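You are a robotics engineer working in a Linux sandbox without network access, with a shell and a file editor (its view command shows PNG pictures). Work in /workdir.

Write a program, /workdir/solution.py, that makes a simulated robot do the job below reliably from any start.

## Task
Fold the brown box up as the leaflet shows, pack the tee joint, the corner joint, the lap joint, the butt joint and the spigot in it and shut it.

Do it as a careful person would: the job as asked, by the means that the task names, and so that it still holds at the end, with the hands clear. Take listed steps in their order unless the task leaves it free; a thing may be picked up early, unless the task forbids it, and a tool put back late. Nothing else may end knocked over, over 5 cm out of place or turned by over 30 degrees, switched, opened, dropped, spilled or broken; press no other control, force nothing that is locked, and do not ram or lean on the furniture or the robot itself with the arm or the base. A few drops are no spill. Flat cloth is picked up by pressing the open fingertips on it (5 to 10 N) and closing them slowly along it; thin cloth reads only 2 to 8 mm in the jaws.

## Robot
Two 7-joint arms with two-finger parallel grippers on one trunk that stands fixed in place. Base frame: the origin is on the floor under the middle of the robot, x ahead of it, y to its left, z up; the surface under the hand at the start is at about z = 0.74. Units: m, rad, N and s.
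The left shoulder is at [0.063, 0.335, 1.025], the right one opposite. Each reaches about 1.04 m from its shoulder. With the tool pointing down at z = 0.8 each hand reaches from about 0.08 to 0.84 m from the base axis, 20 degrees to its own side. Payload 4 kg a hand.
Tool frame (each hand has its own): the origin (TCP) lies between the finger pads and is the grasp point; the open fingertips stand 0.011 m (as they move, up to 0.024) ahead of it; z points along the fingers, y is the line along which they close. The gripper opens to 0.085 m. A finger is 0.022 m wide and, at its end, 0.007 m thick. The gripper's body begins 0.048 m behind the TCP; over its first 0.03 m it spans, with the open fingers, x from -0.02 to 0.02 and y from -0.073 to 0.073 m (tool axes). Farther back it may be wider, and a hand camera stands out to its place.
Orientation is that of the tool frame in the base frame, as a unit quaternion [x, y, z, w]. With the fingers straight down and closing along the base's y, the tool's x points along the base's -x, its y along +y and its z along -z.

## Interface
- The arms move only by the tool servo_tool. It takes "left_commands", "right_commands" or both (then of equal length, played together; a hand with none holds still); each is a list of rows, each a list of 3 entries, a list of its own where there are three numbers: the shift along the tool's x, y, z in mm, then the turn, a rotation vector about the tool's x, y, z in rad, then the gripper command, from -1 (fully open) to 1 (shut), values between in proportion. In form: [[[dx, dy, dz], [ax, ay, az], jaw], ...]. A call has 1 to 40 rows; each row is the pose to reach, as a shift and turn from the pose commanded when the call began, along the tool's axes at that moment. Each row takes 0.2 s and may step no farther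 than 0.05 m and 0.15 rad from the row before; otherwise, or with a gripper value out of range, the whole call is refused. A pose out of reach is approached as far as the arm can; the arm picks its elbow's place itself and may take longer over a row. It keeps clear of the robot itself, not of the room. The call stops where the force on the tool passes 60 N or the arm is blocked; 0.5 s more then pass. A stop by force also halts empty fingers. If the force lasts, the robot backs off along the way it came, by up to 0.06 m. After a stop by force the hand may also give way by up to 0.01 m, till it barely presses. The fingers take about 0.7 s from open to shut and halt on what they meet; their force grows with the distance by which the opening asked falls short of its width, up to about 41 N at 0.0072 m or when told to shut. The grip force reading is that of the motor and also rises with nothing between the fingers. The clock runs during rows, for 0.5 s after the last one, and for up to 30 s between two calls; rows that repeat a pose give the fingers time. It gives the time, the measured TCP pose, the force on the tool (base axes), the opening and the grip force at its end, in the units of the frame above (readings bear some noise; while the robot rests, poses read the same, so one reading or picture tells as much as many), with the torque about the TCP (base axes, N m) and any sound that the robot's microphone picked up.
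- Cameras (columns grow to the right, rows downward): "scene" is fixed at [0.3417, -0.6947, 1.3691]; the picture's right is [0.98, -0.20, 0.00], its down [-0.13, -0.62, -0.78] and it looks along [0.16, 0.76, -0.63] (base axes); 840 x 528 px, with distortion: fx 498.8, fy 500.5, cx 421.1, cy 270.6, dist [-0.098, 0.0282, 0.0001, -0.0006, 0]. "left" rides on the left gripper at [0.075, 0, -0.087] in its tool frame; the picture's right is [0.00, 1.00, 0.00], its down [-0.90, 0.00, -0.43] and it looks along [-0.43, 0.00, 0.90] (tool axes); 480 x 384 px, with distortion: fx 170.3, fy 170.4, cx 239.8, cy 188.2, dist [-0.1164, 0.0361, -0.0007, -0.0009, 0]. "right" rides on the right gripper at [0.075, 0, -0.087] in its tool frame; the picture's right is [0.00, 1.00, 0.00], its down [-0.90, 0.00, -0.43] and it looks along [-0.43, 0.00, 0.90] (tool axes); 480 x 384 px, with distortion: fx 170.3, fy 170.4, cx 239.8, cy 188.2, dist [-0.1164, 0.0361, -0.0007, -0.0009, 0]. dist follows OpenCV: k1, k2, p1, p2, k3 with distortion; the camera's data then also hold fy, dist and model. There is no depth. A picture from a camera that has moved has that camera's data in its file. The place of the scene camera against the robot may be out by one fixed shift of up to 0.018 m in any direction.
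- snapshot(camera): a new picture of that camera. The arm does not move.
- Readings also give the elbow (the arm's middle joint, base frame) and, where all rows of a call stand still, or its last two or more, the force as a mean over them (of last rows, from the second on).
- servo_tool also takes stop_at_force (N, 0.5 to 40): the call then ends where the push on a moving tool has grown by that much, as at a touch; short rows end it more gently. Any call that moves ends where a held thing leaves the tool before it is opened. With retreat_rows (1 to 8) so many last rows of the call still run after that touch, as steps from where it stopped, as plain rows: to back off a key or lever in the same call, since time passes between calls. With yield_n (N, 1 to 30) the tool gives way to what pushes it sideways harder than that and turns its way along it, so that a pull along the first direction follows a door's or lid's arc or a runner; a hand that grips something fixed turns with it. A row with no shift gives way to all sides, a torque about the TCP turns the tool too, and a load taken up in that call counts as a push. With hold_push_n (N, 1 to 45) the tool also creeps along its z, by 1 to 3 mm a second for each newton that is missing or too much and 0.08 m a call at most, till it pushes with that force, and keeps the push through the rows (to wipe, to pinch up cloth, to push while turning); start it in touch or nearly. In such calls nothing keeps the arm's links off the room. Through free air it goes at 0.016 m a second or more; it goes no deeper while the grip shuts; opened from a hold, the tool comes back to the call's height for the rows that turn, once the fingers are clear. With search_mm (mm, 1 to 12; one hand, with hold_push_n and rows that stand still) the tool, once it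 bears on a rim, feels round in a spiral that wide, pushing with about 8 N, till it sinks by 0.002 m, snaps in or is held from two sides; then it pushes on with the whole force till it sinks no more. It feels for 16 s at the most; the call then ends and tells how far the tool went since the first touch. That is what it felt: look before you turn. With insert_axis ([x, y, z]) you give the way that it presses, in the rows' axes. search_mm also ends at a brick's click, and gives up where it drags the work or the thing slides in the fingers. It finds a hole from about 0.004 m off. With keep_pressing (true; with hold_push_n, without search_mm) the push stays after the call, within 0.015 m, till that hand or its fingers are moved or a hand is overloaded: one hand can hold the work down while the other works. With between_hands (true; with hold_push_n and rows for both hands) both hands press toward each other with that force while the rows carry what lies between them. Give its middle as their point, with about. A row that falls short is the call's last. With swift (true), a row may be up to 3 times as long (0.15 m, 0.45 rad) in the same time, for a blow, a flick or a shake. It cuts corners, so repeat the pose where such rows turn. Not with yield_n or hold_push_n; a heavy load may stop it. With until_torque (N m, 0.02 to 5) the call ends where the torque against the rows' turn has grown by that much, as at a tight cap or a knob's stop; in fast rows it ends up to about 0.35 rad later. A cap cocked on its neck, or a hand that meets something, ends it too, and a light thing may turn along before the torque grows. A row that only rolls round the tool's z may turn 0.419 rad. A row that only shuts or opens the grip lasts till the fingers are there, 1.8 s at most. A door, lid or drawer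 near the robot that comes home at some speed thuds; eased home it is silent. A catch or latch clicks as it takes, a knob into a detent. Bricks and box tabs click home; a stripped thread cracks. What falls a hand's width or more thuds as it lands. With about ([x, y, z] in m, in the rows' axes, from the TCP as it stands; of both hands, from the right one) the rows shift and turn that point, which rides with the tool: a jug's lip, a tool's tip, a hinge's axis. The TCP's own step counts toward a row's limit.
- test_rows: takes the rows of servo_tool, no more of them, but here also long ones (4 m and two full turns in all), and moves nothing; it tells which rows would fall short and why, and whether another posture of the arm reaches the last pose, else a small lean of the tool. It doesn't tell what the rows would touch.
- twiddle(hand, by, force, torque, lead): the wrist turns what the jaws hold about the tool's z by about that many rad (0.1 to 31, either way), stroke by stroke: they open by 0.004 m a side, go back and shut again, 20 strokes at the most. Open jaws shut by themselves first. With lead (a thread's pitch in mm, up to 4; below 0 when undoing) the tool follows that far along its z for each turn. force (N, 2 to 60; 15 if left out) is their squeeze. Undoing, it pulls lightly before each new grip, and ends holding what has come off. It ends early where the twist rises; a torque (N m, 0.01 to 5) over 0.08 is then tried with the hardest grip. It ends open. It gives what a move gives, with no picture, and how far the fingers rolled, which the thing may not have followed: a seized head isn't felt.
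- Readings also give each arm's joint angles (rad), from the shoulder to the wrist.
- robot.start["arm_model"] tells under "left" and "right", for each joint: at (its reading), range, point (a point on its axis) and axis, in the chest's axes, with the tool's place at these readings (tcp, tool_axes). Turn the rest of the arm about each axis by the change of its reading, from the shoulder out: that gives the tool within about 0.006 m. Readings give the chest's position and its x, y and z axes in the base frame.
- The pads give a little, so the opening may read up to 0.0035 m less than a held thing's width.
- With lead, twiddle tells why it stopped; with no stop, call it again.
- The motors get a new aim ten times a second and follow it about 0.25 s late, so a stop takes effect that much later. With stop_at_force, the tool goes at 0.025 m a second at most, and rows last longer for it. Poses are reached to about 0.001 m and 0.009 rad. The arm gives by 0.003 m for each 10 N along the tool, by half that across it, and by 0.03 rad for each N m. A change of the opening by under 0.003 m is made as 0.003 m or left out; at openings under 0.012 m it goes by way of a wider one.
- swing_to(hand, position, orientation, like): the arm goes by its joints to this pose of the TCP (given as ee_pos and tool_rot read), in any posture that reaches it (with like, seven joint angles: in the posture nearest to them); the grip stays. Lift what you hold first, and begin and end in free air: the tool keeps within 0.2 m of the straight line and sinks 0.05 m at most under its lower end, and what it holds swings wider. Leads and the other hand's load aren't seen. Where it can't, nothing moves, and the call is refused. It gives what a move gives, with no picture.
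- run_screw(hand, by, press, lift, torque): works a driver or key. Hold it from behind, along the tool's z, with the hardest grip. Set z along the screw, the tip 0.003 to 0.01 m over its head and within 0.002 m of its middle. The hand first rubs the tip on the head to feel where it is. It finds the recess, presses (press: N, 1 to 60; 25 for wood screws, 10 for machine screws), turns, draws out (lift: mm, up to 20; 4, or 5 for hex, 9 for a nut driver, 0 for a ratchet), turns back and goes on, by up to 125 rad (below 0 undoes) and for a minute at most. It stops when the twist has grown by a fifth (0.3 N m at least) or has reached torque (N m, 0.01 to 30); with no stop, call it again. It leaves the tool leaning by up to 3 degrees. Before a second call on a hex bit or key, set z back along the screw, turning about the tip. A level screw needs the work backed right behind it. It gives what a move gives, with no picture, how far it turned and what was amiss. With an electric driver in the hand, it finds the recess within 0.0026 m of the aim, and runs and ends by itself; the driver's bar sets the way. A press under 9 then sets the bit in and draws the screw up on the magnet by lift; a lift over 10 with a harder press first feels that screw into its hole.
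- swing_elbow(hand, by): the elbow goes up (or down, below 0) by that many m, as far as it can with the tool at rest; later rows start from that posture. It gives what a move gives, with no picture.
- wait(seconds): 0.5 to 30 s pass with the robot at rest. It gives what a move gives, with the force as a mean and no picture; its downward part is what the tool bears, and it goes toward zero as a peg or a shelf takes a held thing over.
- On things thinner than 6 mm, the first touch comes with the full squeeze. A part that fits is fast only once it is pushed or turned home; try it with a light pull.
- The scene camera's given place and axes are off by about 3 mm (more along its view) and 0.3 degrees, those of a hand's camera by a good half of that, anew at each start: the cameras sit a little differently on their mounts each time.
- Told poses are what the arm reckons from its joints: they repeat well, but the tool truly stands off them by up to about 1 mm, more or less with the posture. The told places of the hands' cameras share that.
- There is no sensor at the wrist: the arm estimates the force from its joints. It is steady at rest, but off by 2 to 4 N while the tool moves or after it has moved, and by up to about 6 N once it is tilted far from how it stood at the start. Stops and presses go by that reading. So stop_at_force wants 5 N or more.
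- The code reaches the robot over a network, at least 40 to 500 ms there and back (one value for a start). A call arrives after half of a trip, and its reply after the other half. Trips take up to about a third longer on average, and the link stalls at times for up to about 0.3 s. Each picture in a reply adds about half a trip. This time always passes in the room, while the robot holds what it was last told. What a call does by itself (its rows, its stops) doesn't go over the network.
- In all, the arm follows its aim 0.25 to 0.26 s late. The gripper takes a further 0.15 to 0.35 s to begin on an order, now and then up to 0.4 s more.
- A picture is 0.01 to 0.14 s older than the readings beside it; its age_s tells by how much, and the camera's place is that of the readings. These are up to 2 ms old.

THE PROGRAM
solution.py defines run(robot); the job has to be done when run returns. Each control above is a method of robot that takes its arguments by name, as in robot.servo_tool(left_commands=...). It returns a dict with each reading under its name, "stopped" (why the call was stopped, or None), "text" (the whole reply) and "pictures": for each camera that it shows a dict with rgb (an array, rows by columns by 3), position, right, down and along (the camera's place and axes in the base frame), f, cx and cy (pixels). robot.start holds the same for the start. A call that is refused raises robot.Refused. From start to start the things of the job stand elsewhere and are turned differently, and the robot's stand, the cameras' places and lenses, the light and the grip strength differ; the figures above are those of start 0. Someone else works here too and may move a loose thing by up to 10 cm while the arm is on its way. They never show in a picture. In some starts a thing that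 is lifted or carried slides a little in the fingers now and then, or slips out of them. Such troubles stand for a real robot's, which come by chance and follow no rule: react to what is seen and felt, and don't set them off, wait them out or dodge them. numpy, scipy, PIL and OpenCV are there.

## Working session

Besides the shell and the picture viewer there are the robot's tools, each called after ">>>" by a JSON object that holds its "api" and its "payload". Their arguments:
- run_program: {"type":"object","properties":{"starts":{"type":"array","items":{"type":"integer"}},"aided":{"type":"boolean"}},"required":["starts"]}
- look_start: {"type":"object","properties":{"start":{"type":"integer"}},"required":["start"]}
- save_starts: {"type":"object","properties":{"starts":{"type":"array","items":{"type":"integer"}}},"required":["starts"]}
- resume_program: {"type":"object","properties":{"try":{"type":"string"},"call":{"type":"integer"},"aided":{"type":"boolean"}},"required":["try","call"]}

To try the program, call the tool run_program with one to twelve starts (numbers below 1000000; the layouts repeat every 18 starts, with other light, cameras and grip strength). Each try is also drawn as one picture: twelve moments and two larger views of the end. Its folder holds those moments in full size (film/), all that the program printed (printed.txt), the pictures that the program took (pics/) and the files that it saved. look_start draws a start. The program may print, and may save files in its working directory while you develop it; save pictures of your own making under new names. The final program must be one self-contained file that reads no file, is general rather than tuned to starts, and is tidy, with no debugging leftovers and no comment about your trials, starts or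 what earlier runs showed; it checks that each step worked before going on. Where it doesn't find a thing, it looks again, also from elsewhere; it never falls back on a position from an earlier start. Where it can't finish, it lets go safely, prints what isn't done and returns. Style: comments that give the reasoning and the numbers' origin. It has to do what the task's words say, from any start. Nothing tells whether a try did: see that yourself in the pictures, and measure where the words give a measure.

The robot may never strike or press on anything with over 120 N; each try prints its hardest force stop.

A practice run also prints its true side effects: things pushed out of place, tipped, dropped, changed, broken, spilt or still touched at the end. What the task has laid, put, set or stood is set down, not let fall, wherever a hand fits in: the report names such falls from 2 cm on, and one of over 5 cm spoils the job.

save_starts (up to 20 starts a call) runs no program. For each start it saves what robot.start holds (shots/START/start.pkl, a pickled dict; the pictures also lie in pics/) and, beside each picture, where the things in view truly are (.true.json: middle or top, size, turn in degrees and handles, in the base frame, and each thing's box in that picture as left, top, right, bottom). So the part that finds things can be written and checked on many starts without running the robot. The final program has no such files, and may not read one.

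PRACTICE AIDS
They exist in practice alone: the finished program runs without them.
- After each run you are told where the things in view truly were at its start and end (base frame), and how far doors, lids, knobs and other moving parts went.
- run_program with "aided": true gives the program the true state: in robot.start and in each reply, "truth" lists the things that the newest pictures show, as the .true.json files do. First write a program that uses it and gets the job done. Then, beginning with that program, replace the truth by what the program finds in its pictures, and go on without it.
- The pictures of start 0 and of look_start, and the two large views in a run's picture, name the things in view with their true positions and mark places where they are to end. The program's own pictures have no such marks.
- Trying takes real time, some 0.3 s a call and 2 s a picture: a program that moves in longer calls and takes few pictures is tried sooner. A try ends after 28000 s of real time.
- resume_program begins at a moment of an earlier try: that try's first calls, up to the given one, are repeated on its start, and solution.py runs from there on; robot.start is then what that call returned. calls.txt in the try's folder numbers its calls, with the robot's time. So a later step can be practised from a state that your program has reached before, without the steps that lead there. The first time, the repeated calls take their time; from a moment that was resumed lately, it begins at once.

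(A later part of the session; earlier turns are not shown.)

View /tmp/m0.png

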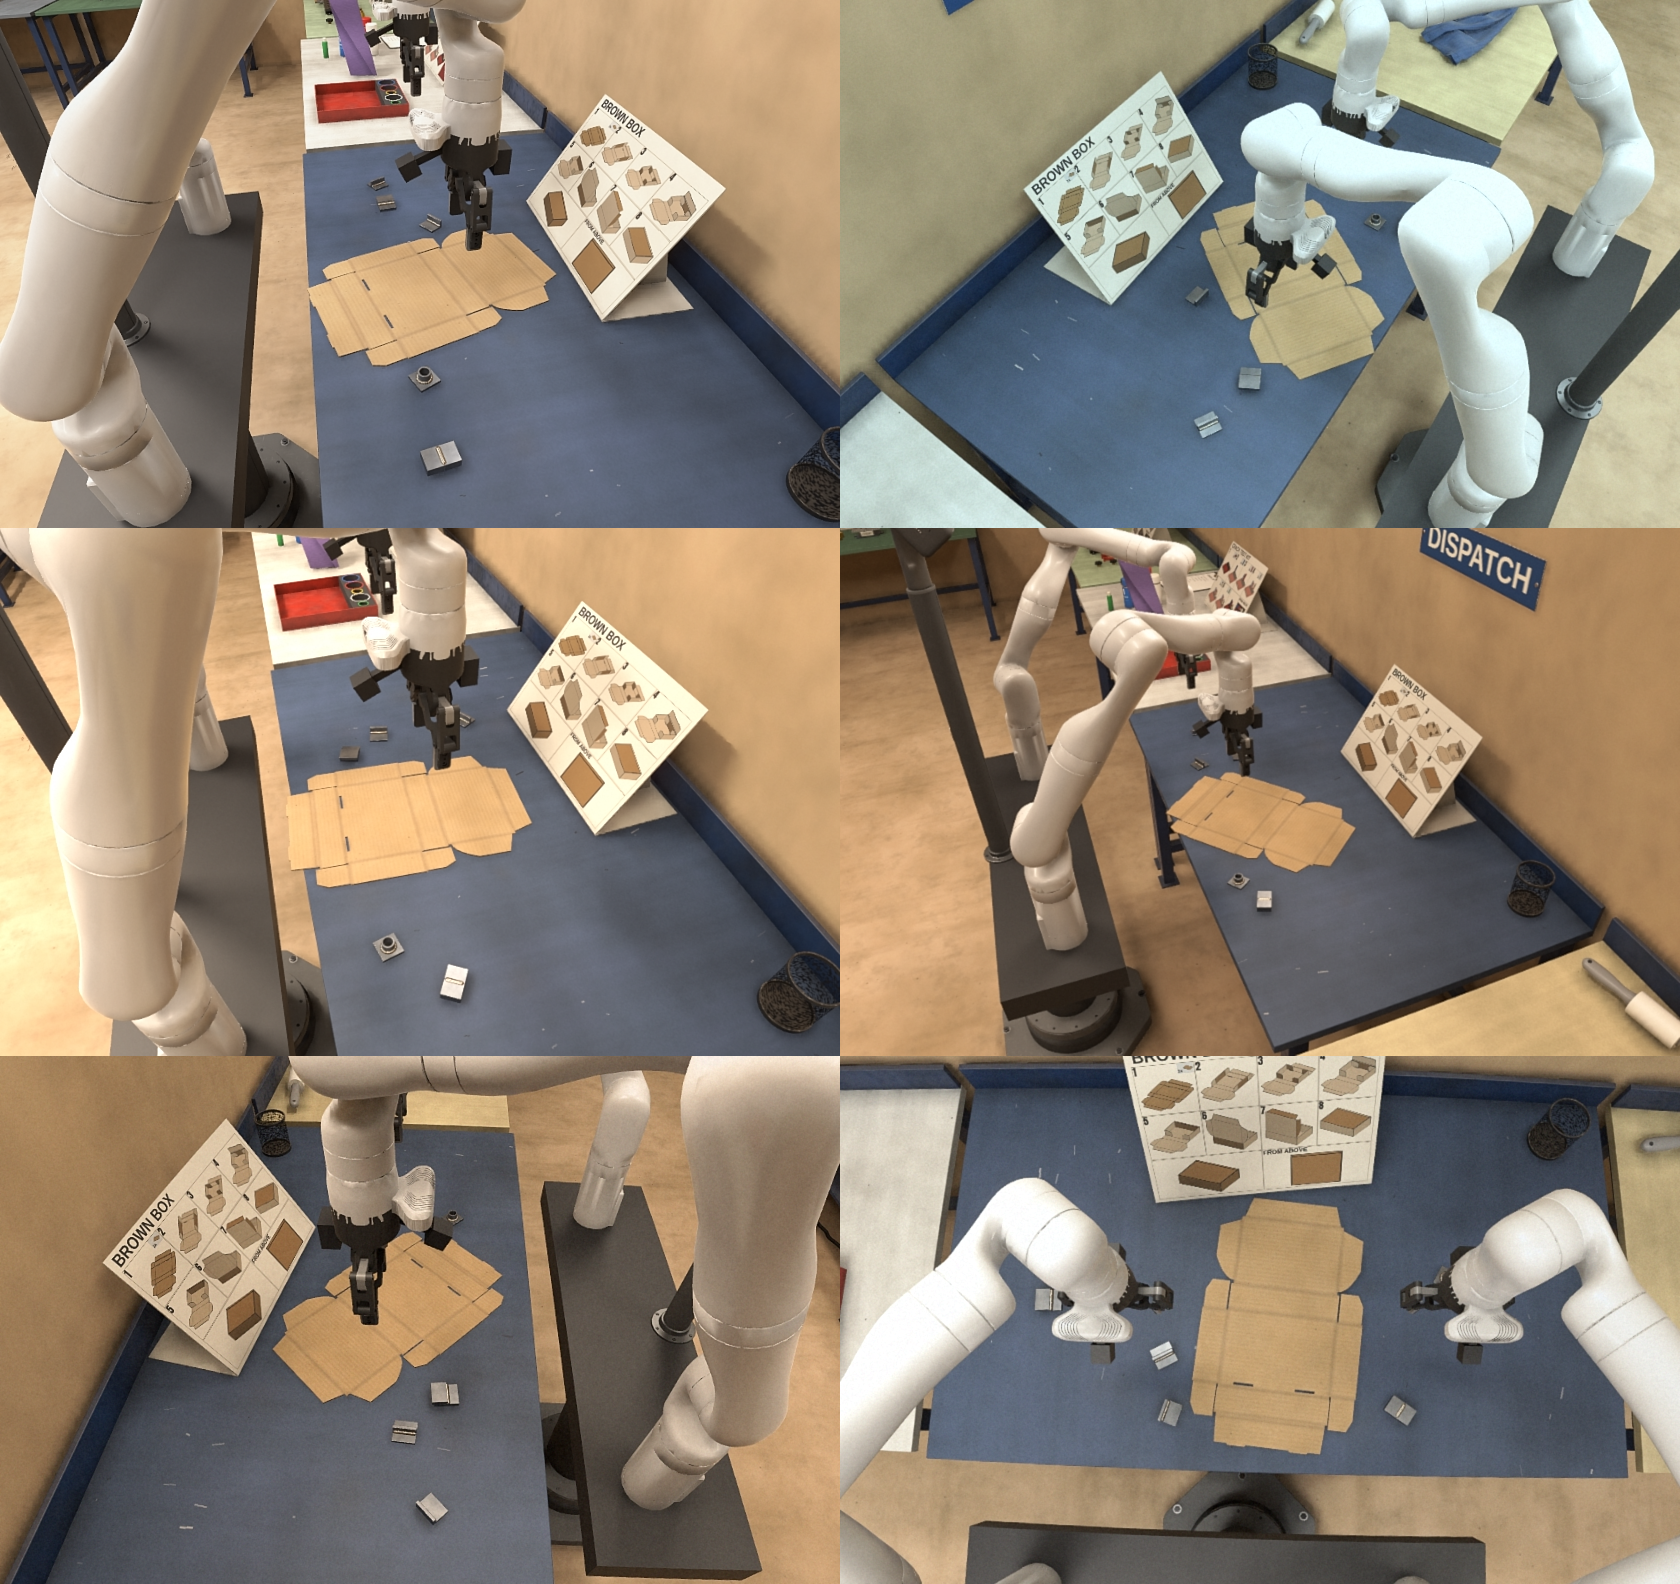

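View /tmp/m1.png

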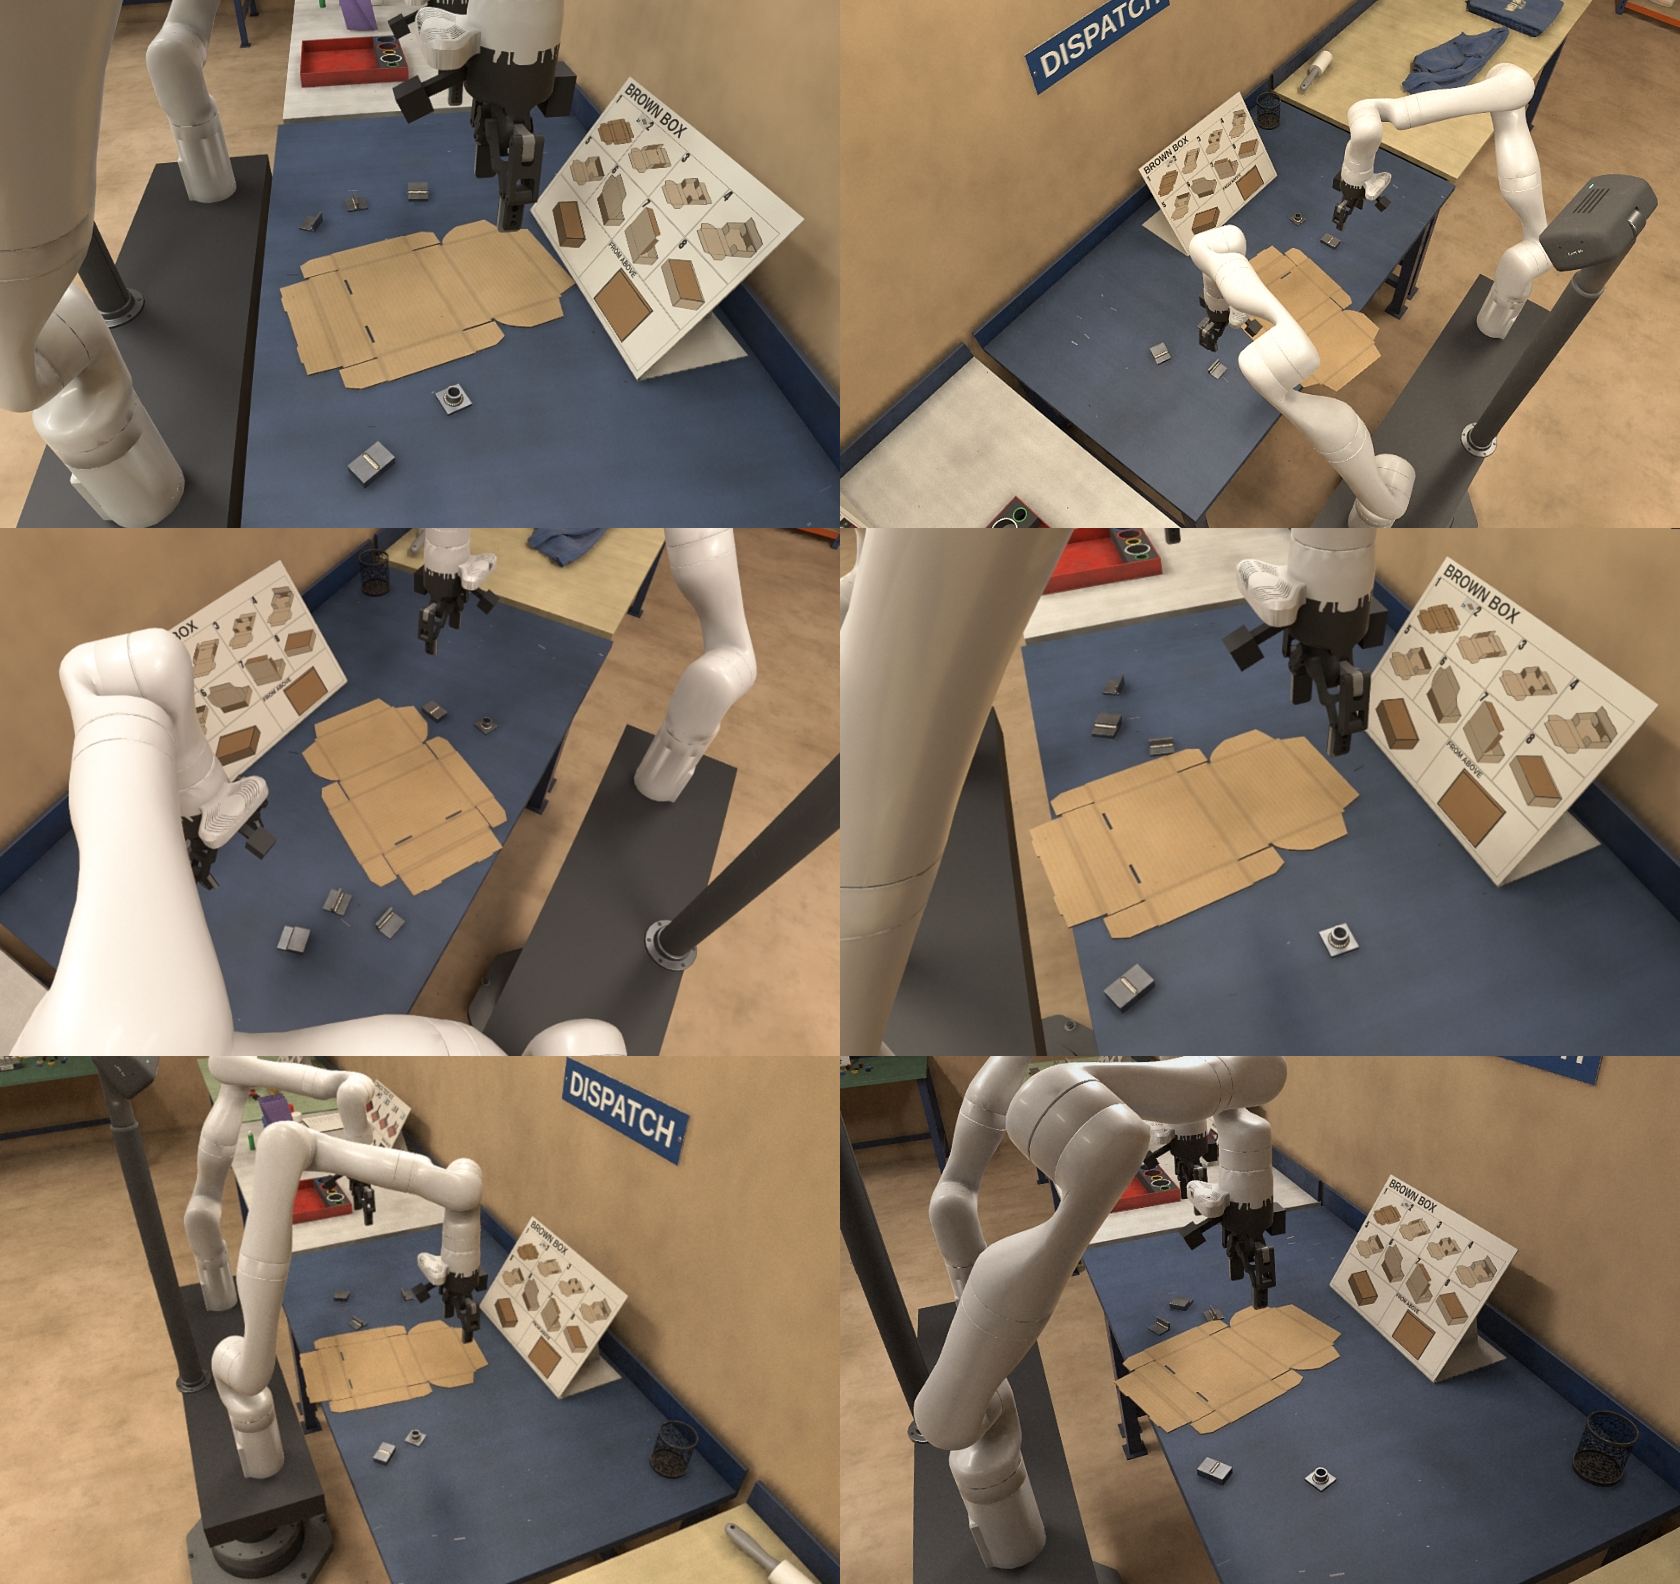

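View /tmp/m2.png

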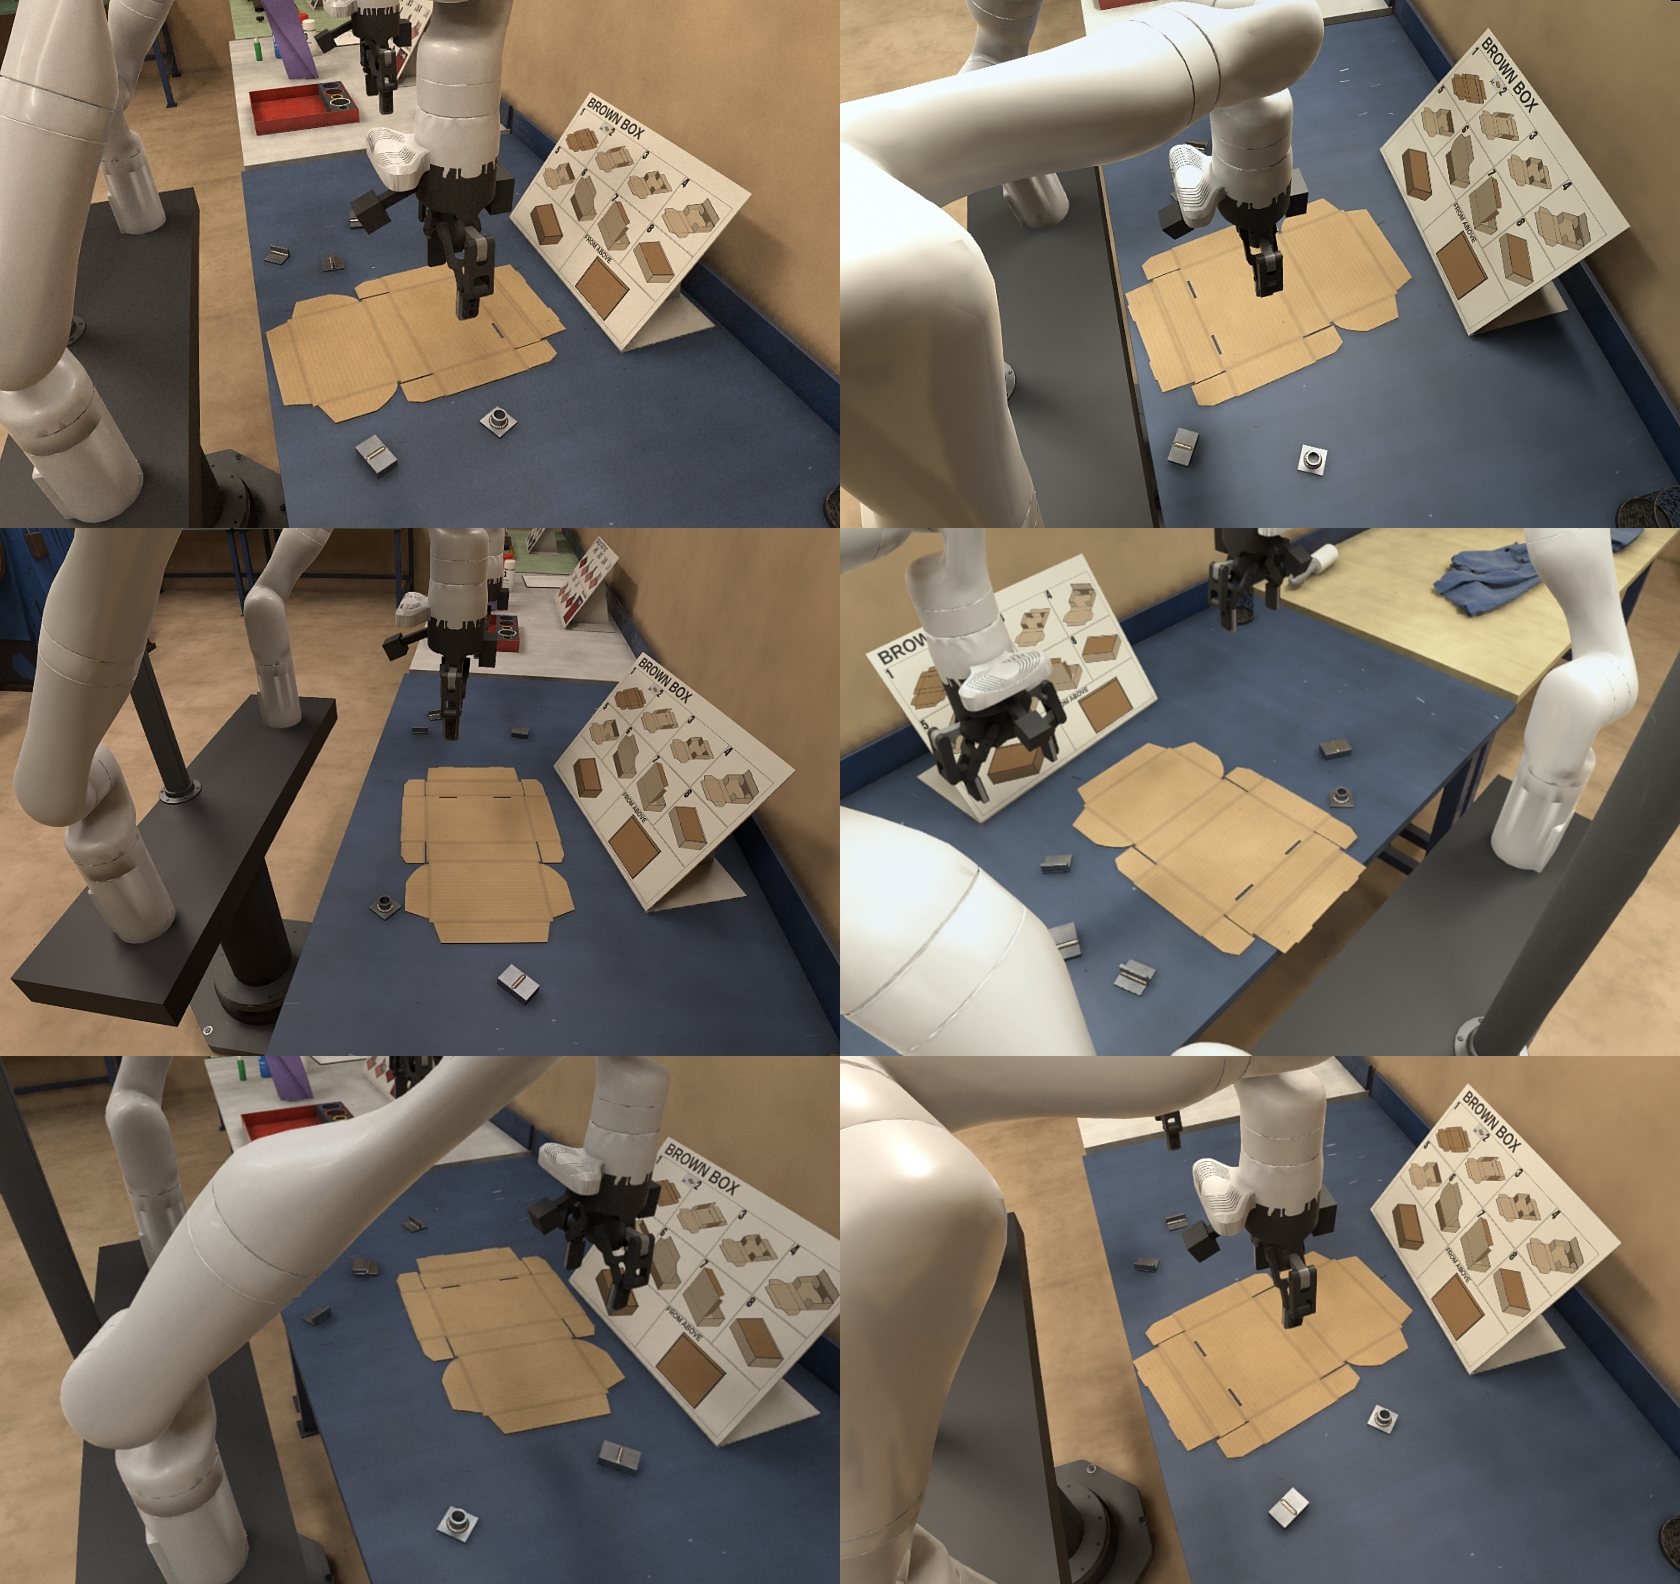

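```bash
mkdir -p /workdir/dev; cd /workdir/dev; cat > util.py <<'EOF'
import numpy as np, cv2, json, pickle
from PIL import Image
def load(s): return pickle.load(open(f'/workdir/shots/{s}/start.pkl','rb'))
def truth(s,c='scene'): return json.load(open(f'/workdir/shots/{s}/pics/000_{c}.true.json'))['things']
def loadpic(path):
    p=json.load(open(path.replace('.png','.json'))); p['rgb']=np.array(Image.open(path).convert('RGB')); return p
def project(p,X):
    X=np.asarray(X,float); d=X-np.array(p['position'])
    z=d@np.array(p['along']); x=d@np.array(p['right'])/z; y=d@np.array(p['down'])/z
    k1,k2,p1,p2,k3=p.get('dist',[0]*5); r2=x*x+y*y
    k=1+k1*r2+k2*r2*r2+k3*r2**3
    xd=x*k+2*p1*x*y+p2*(r2+2*x*x); yd=y*k+p1*(r2+2*y*y)+2*p2*x*y
    return np.stack([p['f']*xd+p['cx'],p.get('fy',p['f'])*yd+p['cy']],-1),z
def ortho(p,o,ex,ey,xr,yr,res):
    xs=np.arange(xr[0],xr[1],res); ys=np.arange(yr[1],yr[0],-res)
    X=np.array(o)+xs[None,:,None]*np.array(ex)+ys[:,None,None]*np.array(ey)
    uv,z=project(p,X); uv[z<0.01]=-10
    return cv2.remap(p['rgb'],uv[...,0].astype('f4'),uv[...,1].astype('f4'),cv2.INTER_CUBIC)
EOF
python3 -c "
from util import *
for s in range(18):
    seen={}
    for c in ['scene','left','right']:
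        for t in truth(s,c): seen[t['name']]=t
    b=seen['brown box']; 
    any_=[t for t in seen.values() if t['name']=='brown box back wall'][0]
    a=np.array(any_['axis']); a/=np.linalg.norm(a)
    ex=a; ey=np.cross([0,0,1],ex); o=np.array(b['centre'])
    print(s, np.degrees(np.arctan2(ex[1],ex[0])))
    if s in (5,1,14,7):
      for n,t in seen.items():
        if 'moves' in t:
            R=np.array([ex,ey,[0,0,1]])
            print('  ',n,(R@(t['centre']-o)*1000).round(0),(R@(t['pivot']-o)*1000).round(0),(R@t['axis']).round(1),[(R@(h-o)*1000).round(0) for h in t.get('handles',[])], t['shut_open'])
        elif 'leaf' in n: print(t)
p=load(9)['pictures']['scene']
src=np.float32([[602,28],[817,176],[661,357],[513,146]])
dst=np.float32([[0,0],[1400,0],[1400,1000],[0,1000]])
ims=[]
for s,src in [(6,[[628,77],[804,218],[638,379],[531,206]]),(9,[[606,28],[817,176],[661,357],[513,146]]),(13,[[647,28],[790,226],[631,336],[540,150]])]:
    p=load(s)['pictures']['scene']
    H=cv2.getPerspectiveTransform(np.float32(src),np.float32([[0,0],[1100,0],[1100,800],[0,800]]))
    ims.append(cv2.warpPerspective(p['rgb'],H,(1100,800),flags=cv2.INTER_CUBIC))
Image.fromarray(np.vstack(ims[:2])).save('/tmp/a.png')
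"
```

```text
0 -75.54757174890703
1 55.19598824728679
   brown box left side [-125.   -0.    0.] [-102.   -1.    0.] [-0.  1.  0.] [] [90.0, 0.0]
   brown box left front ear [-125.  -98.    0.] [-126.  -69.    0.] [-1.  0.  0.] [array([-116., -121.,    0.])] [90.0, 0.0]
   brown box left back ear [-125.   94.    0.] [-126.   68.    0.] [ 1. -0.  0.] [array([-117.,  115.,    0.])] [90.0, 0.0]
   brown box right lid wing [114. 189.   0.] [ 97. 187.   0.] [ 0. -1.  0.] [array([129., 200.,   0.])] [90.0, 0.0]
   brown box lid flap [ -1. 272.   0.] [ -0. 253.   0.] [ 1. -0.  0.] [array([ -1., 285.,   0.])] [90.0, 0.0]
   brown box lid [ -0. 186.   0.] [ -0. 119.   0.] [ 1. -0.  0.] [] [90.0, 0.0]
   brown box front wall [  1. -96.   0.] [  0. -72.   0.] [-1.  0.  0.] [] [90.0, 0.0]
   brown box back wall [-1. 96.  0.] [-0. 72.  0.] [ 1. -0.  0.] [] [90.0, 0.0]
   brown box right back ear [125.  95.   0.] [127.  68.   0.] [ 1. -0.  0.] [array([121., 116.,   0.])] [90.0, 0.0]
2 -94.57392125990086
3 -139.46084825851656Traceback (most recent call last):
  File "<string>", line 8, in <module>
    any_=[t for t in seen.values() if t['name']=='brown box back wall'][0]
         ~~~~~~~~~~~~~~~~~~~~~~~~~~~~~~~~~~~~~~~~~~~~~~~~~~~~~~~~~~~~~~^^^
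IndexError: list index out of range
```

View /tmp/a.png

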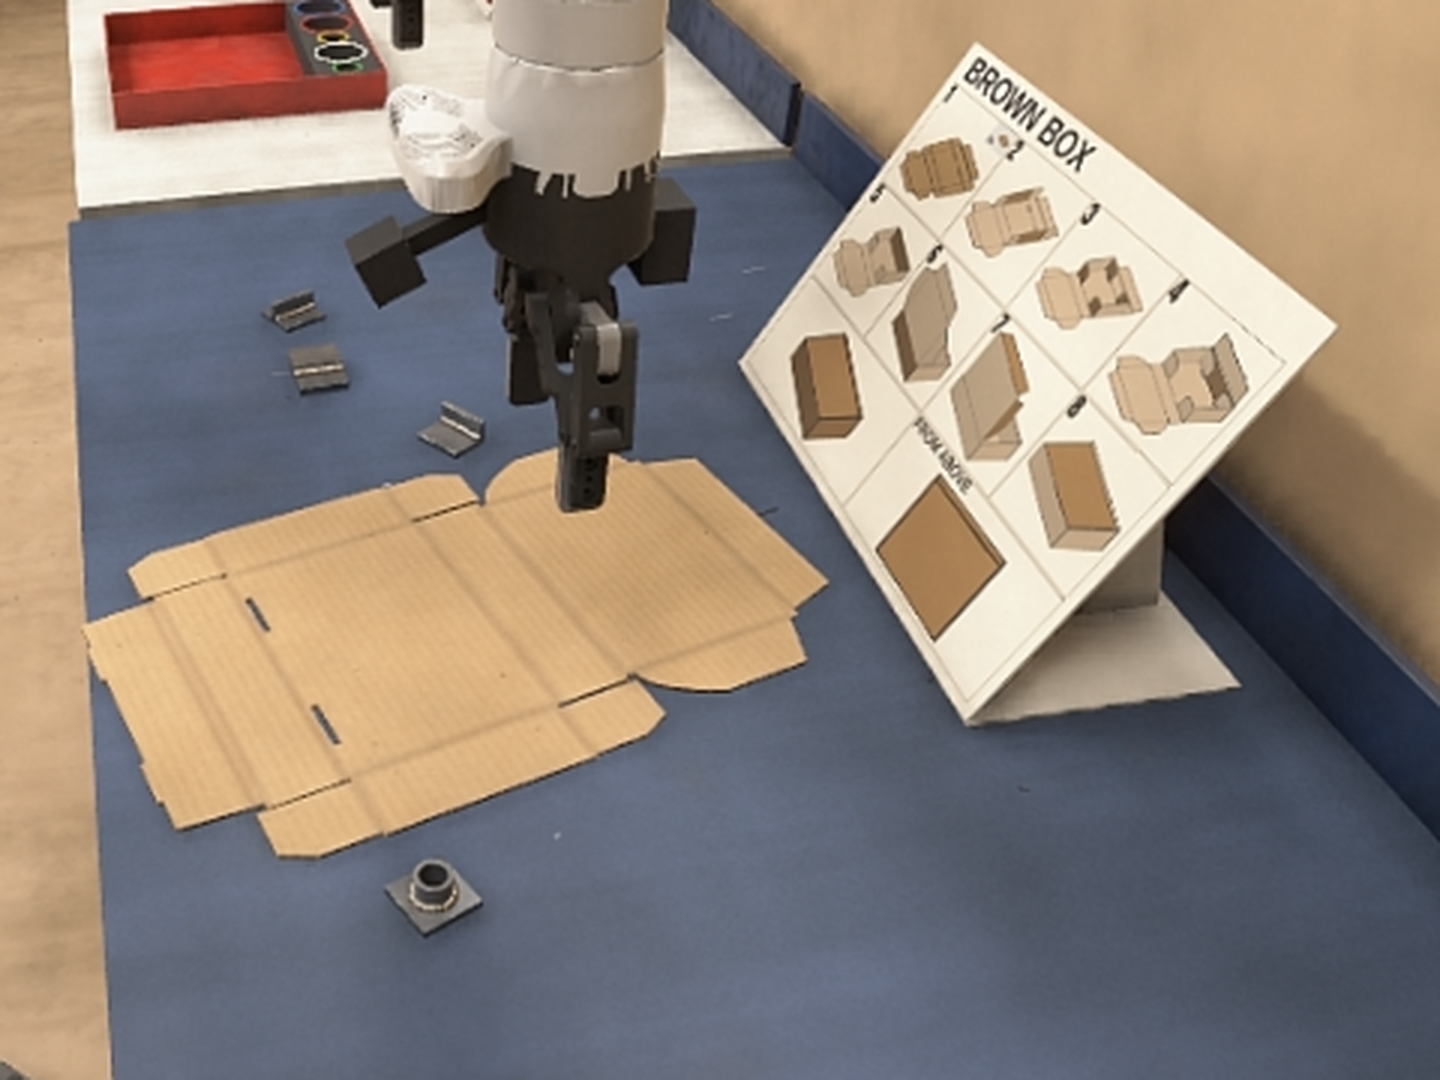

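```bash
cd /workdir/dev; python3 -c "
from util import *
from collections import defaultdict
acc=defaultdict(list)
poses={}
for s in range(18):
    seen={}
    for c in ['scene','left','right']:
        for t in truth(s,c): seen[t['name']]=t
    b=seen['brown box']; o=np.array(b['centre'])
    yaw=np.radians(b['yaw'])
    # refine from the centres of the middle panels
    v=np.zeros(2)
    ey0=np.array([-np.sin(yaw),np.cos(yaw)])
    for n in ['lid','lid flap','back wall','front wall','wall top','inner wall']:
        t=seen.get('brown box '+n)
        if t:
            for k in ['centre','pivot']:
                d=(t[k]-o)[:2]; v+=d*(d@ey0)
    if np.linalg.norm(v)>0: yaw=np.arctan2(-v[0],v[1])
    ex=np.array([np.cos(yaw),np.sin(yaw),0]); ey=np.cross([0,0,1],ex)
    poses[s]=[*o,yaw]
    print(s,o,np.degrees(yaw).round(1),b['yaw'],[ (t['centre'],t['yaw']) for n,t in seen.items() if 'leaf' in n],[n for n in seen if 'brown' not in n and 'joint' not in n and n!='spigot'])
    for n,t in seen.items():
        if 'moves' in t:
            R=np.array([ex,ey,[0,0,1]])
            acc[n].append(np.r_[(R@(t['centre']-o)*1000),(R@(t['pivot']-o)*1000),(R@t['axis']),t['shut_open']])
json.dump(poses,open('poses.json','w'))
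np.set_printoptions(suppress=True,linewidth=200)
for n,a in acc.items(): print(n.ljust(28),len(a),np.mean(a,0).round(1))
ims=[]
for s,src in [(6,[[628,77],[804,218],[638,379],[531,206]]),(9,[[606,28],[817,176],[661,357],[513,146]]),(13,[[647,28],[790,226],[631,336],[540,150]])]:
    p=load(s)['pictures']['scene']
    H=cv2.getPerspectiveTransform(np.float32(src),np.float32([[0,0],[1100,0],[1100,800],[0,800]]))
    ims.append(cv2.warpPerspective(p['rgb'],H,(1100,800),flags=cv2.INTER_CUBIC))
Image.fromarray(np.vstack(ims[:1])).save('/tmp/a.png')
s=5;o=poses[s][:3];yaw=poses[s][3];o[2]=0.743
ex=np.array([np.cos(yaw),np.sin(yaw),0]); ey=np.cross([0,0,1],ex)
Image.fromarray(ortho(load(s)['pictures']['scene'],o,ex,ey,(-.2,.2),(-.22,.33),0.0005)).save('/tmp/b.png')
"
```

```text
0 [0.466 0.001 0.741] -75.8 -76.0 [] []
1 [0.611 0.029 0.741] 55.3 55.0 [] []
2 [0.386 0.041 0.741] -94.1 -94.0 [] []
3 [ 0.551 -0.069  0.741] -139.4 -139.0 [] []
4 [ 0.473 -0.056  0.741] -42.8 -43.0 [] []
5 [ 0.494 -0.084  0.741] -95.4 -95.0 [] []
6 [ 0.401 -0.042  0.741] -75.9 -76.0 [] []
7 [ 0.562 -0.051  0.741] 76.2 76.0 [] []
8 [ 0.472 -0.032  0.741] -119.6 -119.0 [] []
9 [0.379 0.058 0.741] -81.3 -81.0 [] []
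10 [ 0.384 -0.107  0.741] -95.6 -96.0 [] []
11 [ 0.48  -0.043  0.741] -73.1 -73.0 [] []
12 [ 0.584 -0.164  0.741] 93.4 94.0 [] []
13 [0.368 0.04  0.741] -80.8 -81.0 [] []
14 [ 0.578 -0.008  0.741] -172.8 -173.0 [] []
15 [ 0.39  -0.037  0.741] -89.0 -89.0 [] []
16 [ 0.579 -0.003  0.741] 172.9 173.0 [([0.829, -0.206, 0.873], -92.0)] ['leaflet']
17 [ 0.518 -0.052  0.741] -76.3 -76.0 [] []
brown box right side         16 [125.7   0.    0.  101.6   0.2   0.   -0.   -1.    0.   90.    0. ]
brown box right back ear     17 [125.5  95.2   0.  126.3  68.3   0.    1.   -0.    0.   90.    0. ]
brown box right front ear    13 [125.7 -97.3   0.  126.4 -68.    0.   -1.   -0.    0.   90.    0. ]
brown box back wall          16 [-0.1 95.9  0.   0.  71.8  0.   1.  -0.   0.  90.   0. ]
brown box right lid wing     13 [115.2 189.2   0.   97.1 186.3   0.   -0.   -1.    0.   90.    0. ]
brown box front wall         8 [  0.2 -95.9   0.    0.1 -71.7   0.   -1.    0.    0.   90.    0. ]
brown box wall top           5 [   0.2 -123.1    0.     0.2 -119.8    0.    -1.     0.     0.    90.     0. ]
brown box lid                14 [  0.2 186.2   0.    0.1 119.6   0.    1.   -0.    0.   90.    0. ]
brown box inner wall         7 [  -0.  -149.8    0.     0.2 -126.4    0.    -1.    -0.     0.    90.     0. ]
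brown box left side          11 [-125.6    0.2    0.  -101.5    0.1    0.     0.     1.     0.    90.     0. ]
brown box left front ear     12 [-125.4  -97.3    0.  -126.3  -68.2    0.    -1.     0.     0.    90.     0. ]
brown box left back ear      13 [-125.5   95.3    0.  -126.2   68.3    0.     1.    -0.     0.    90.     0. ]
brown box lid flap           5 [  0.1 272.2   0.   -0.  252.7   0.    1.   -0.    0.   90.    0. ]
brown box left lid wing      11 [-115.1  189.3    0.   -96.9  186.4    0.     0.     1.     0.    90.     0. ]
```

View /tmp/a.png

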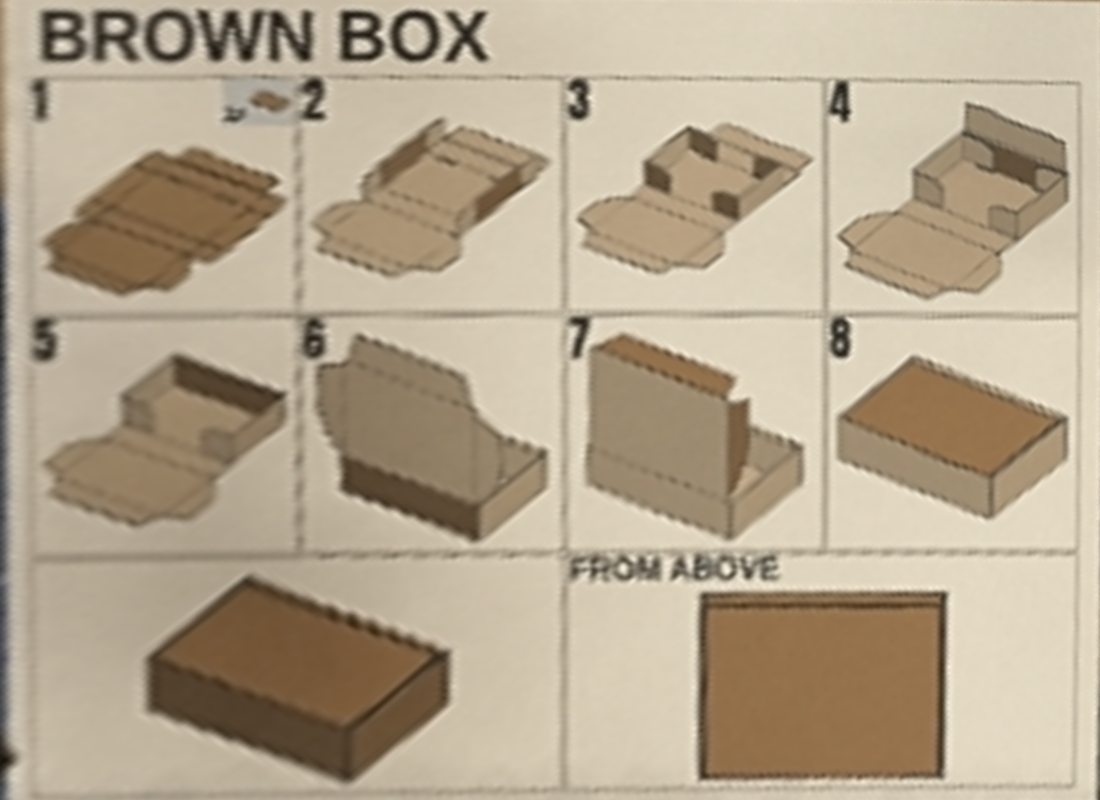

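View /tmp/b.png

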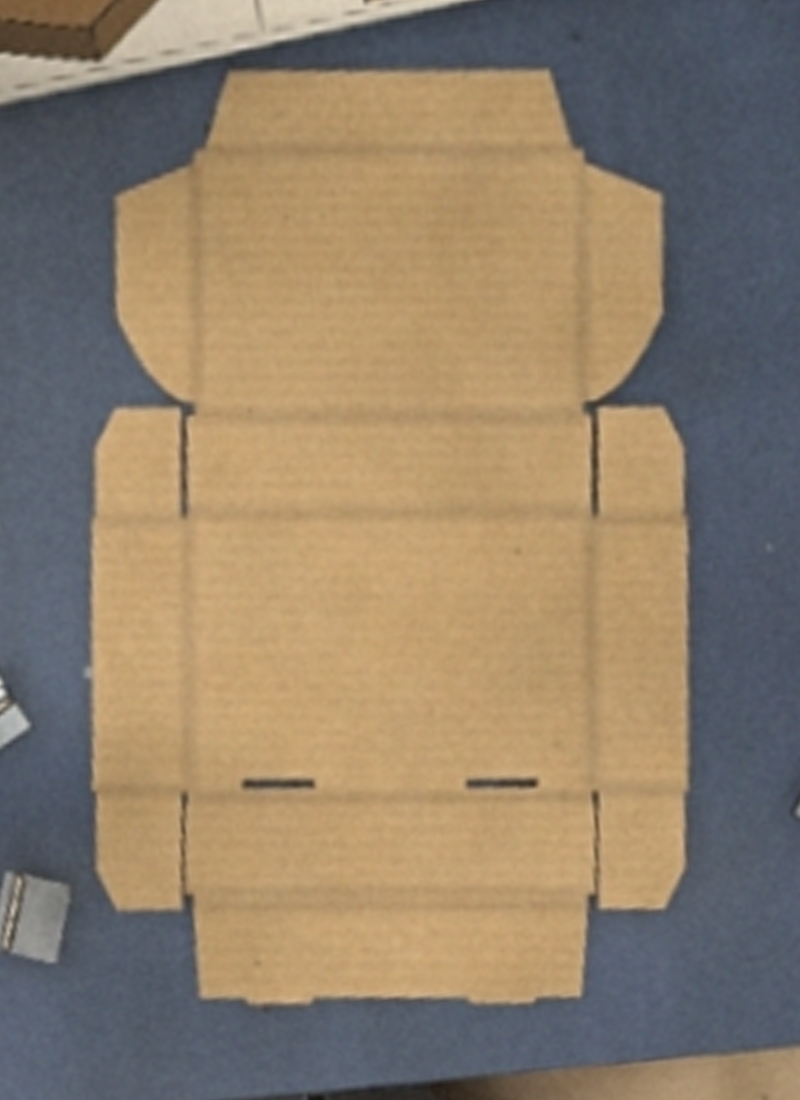

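```bash
cd /workdir/dev; cat > lib0.py <<'EOF'
import math, time
import numpy as np, cv2
from scipy.spatial.transform import Rotation as Rot
np.set_printoptions(suppress=True, precision=1, linewidth=200)
def unit(v):
    v=np.asarray(v,float); return v/np.linalg.norm(v)
def rotv(v): return Rot.from_rotvec(v).as_matrix()
def rz(deg): return rotv([0,0,math.radians(deg)])
def tip_ahead(w):
    y=37-(85.4-w)/2
    return math.sqrt(57.5**2-y*y)-33
def jaw_for(w): return float(np.clip(1-2*w/85,-1,1))
def tool(cam_deg, lean_to=0, lean=0):
    """fingers down, camera toward cam_deg; body leaned by lean toward lean_to"""
    R=rz(cam_deg)@np.diag([1.,-1,-1])
    a=math.radians(lean_to)
    return rotv(np.array([-math.sin(a),math.cos(a),0])*math.radians(lean))@R
class Rig:
    def __init__(s,robot):
        s.r=robot; s.last=robot.start; s.cmd={}; s.w={}
        for h in ('left','right'):
            s.cmd[h]=s.meas(h); s.w[h]=85 if s.last[h+'_gripper_width']>0.08 else 0
    def meas(s,h):
        return np.array(s.last[h+'_ee_pos'])*1000, Rot.from_quat(s.last[h+'_tool_rot']).as_matrix()
    def force(s,h): return np.array(s.last[h+'_contact_force'])
    def dense(s,h,way,step,turn):
        p0,R0=s.cmd[h]; w0=s.w[h]; out=[]
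        for p,R,w in way:
            rv=Rot.from_matrix(R0.T@R).as_rotvec()
            n=max(1,math.ceil(np.linalg.norm(p-p0)/step-1e-6),math.ceil(np.linalg.norm(rv)/turn-1e-6))
            for k in range(1,n+1): out.append((p0+(p-p0)*k/n,R0@rotv(rv*k/n),w))
            p0,R0=p,R
        return out
    def go(s,step=40,turn=0.14,show=False,**kw):
        ways={h:s.dense(h,kw.pop(h),step,turn) for h in ('left','right') if h in kw}
        n=max(map(len,ways.values()))
        for w in ways.values(): w+= [w[-1]]*(n-len(w))
        for i in range(0,n,40):
            args={}
            for h,way in ways.items():
                p0,R0=s.cmd[h]
                args[h+'_commands']=[[(R0.T@(p-p0)).tolist(),Rot.from_matrix(R0.T@R).as_rotvec().tolist(),jaw_for(w)] for p,R,w in way[i:i+40]]
            s.last=s.r.servo_tool(**args,**kw)
            if show: print(s.last['text'])
            for h,way in ways.items():
                p,R,w=way[i:i+40][-1]; s.cmd[h]=(p,R); s.w[h]=w
                if s.last['stopped']: s.cmd[h]=s.meas(h)
            if s.last['stopped']:
                print('STOP',s.last['stopped']); break
        return s.last
    def snap(s,c):
        s.last=s.r.snapshot(camera=c); return s.last['pictures'][c]
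    def truth(s,tag=''):
        T={t['name']:t for t in s.last.get('truth',[])}
        s.T=T
        b=T.get('brown box',{})
        print(tag,'t=%.0f'%s.last['time_s'],b.get('centre'),b.get('yaw'),b.get('tilt'),{n[10:]:t['now'] for n,t in T.items() if 'now' in t})
    def tell(s,h,tag=''):
        p,R=s.meas(h); pc,Rc=s.cmd[h]
        print(tag,h,'err',p-pc,'rot',np.degrees(Rot.from_matrix(R@Rc.T).as_rotvec()),'z %.1f'%p[2],'F',s.force(h),'w %.1f'%(s.last[h+'_gripper_width']*1000),s.last.get('sound',''))
EOF
cat > e1.py <<'EOF'
def run(robot):
    t0=time.time()
    g=Rig(robot)
    o=np.array([494.,-84,740]); yaw=-95.4; B=rz(yaw)
    def P(x,y,z,R,w=0): return (o+B@np.array([x,y,z])-R[:,2]*tip_ahead(w),R,w)
    RL=tool(120,90,20); RR=tool(175,-90,0)
    g.go(left=[P(0,0,100,RL)],right=[P(175,0,100,RR)],show=True)
    print(g.last.keys(), g.last['pictures'].keys(), time.time()-t0)
    g.tell('left'); g.tell('right')
    g.go(left=[P(0,0,10,RL)],right=[P(165,0,5,RR)])
    g.tell('left'); g.tell('right')
    g.snap('left'); g.snap('right')
    for z in (2,1,0,-1,-2,-3,-1,1):
        g.go(right=[P(165,0,z,RR)]); g.tell('right',z)
    for z in (5,3,2,1,0,-1):
        g.go(left=[P(0,0,z,RL)]); g.tell('left',z)
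    for x in (160,158,157,156,155):
        g.go(right=[P(x,0,0.7,RR)]); g.tell('right',x)
    for a in (5,10,15,20,30,45,60):
        r=46.5; ar=math.radians(a)
        g.go(right=[P(101.6+r*math.cos(ar)+7,0,0.7+r*math.sin(min(ar,0.4)),RR)],step=3); g.tell('right',a); g.tell('left',a)
        g.snap('scene'); g.truth(a)
    g.go(right=[P(170,0,15,RR)]);g.snap('scene'); g.truth('rel')
    print(time.time()-t0)
EOF
cat lib0.py e1.py > ../solution.py
```

```text
(no output)
```

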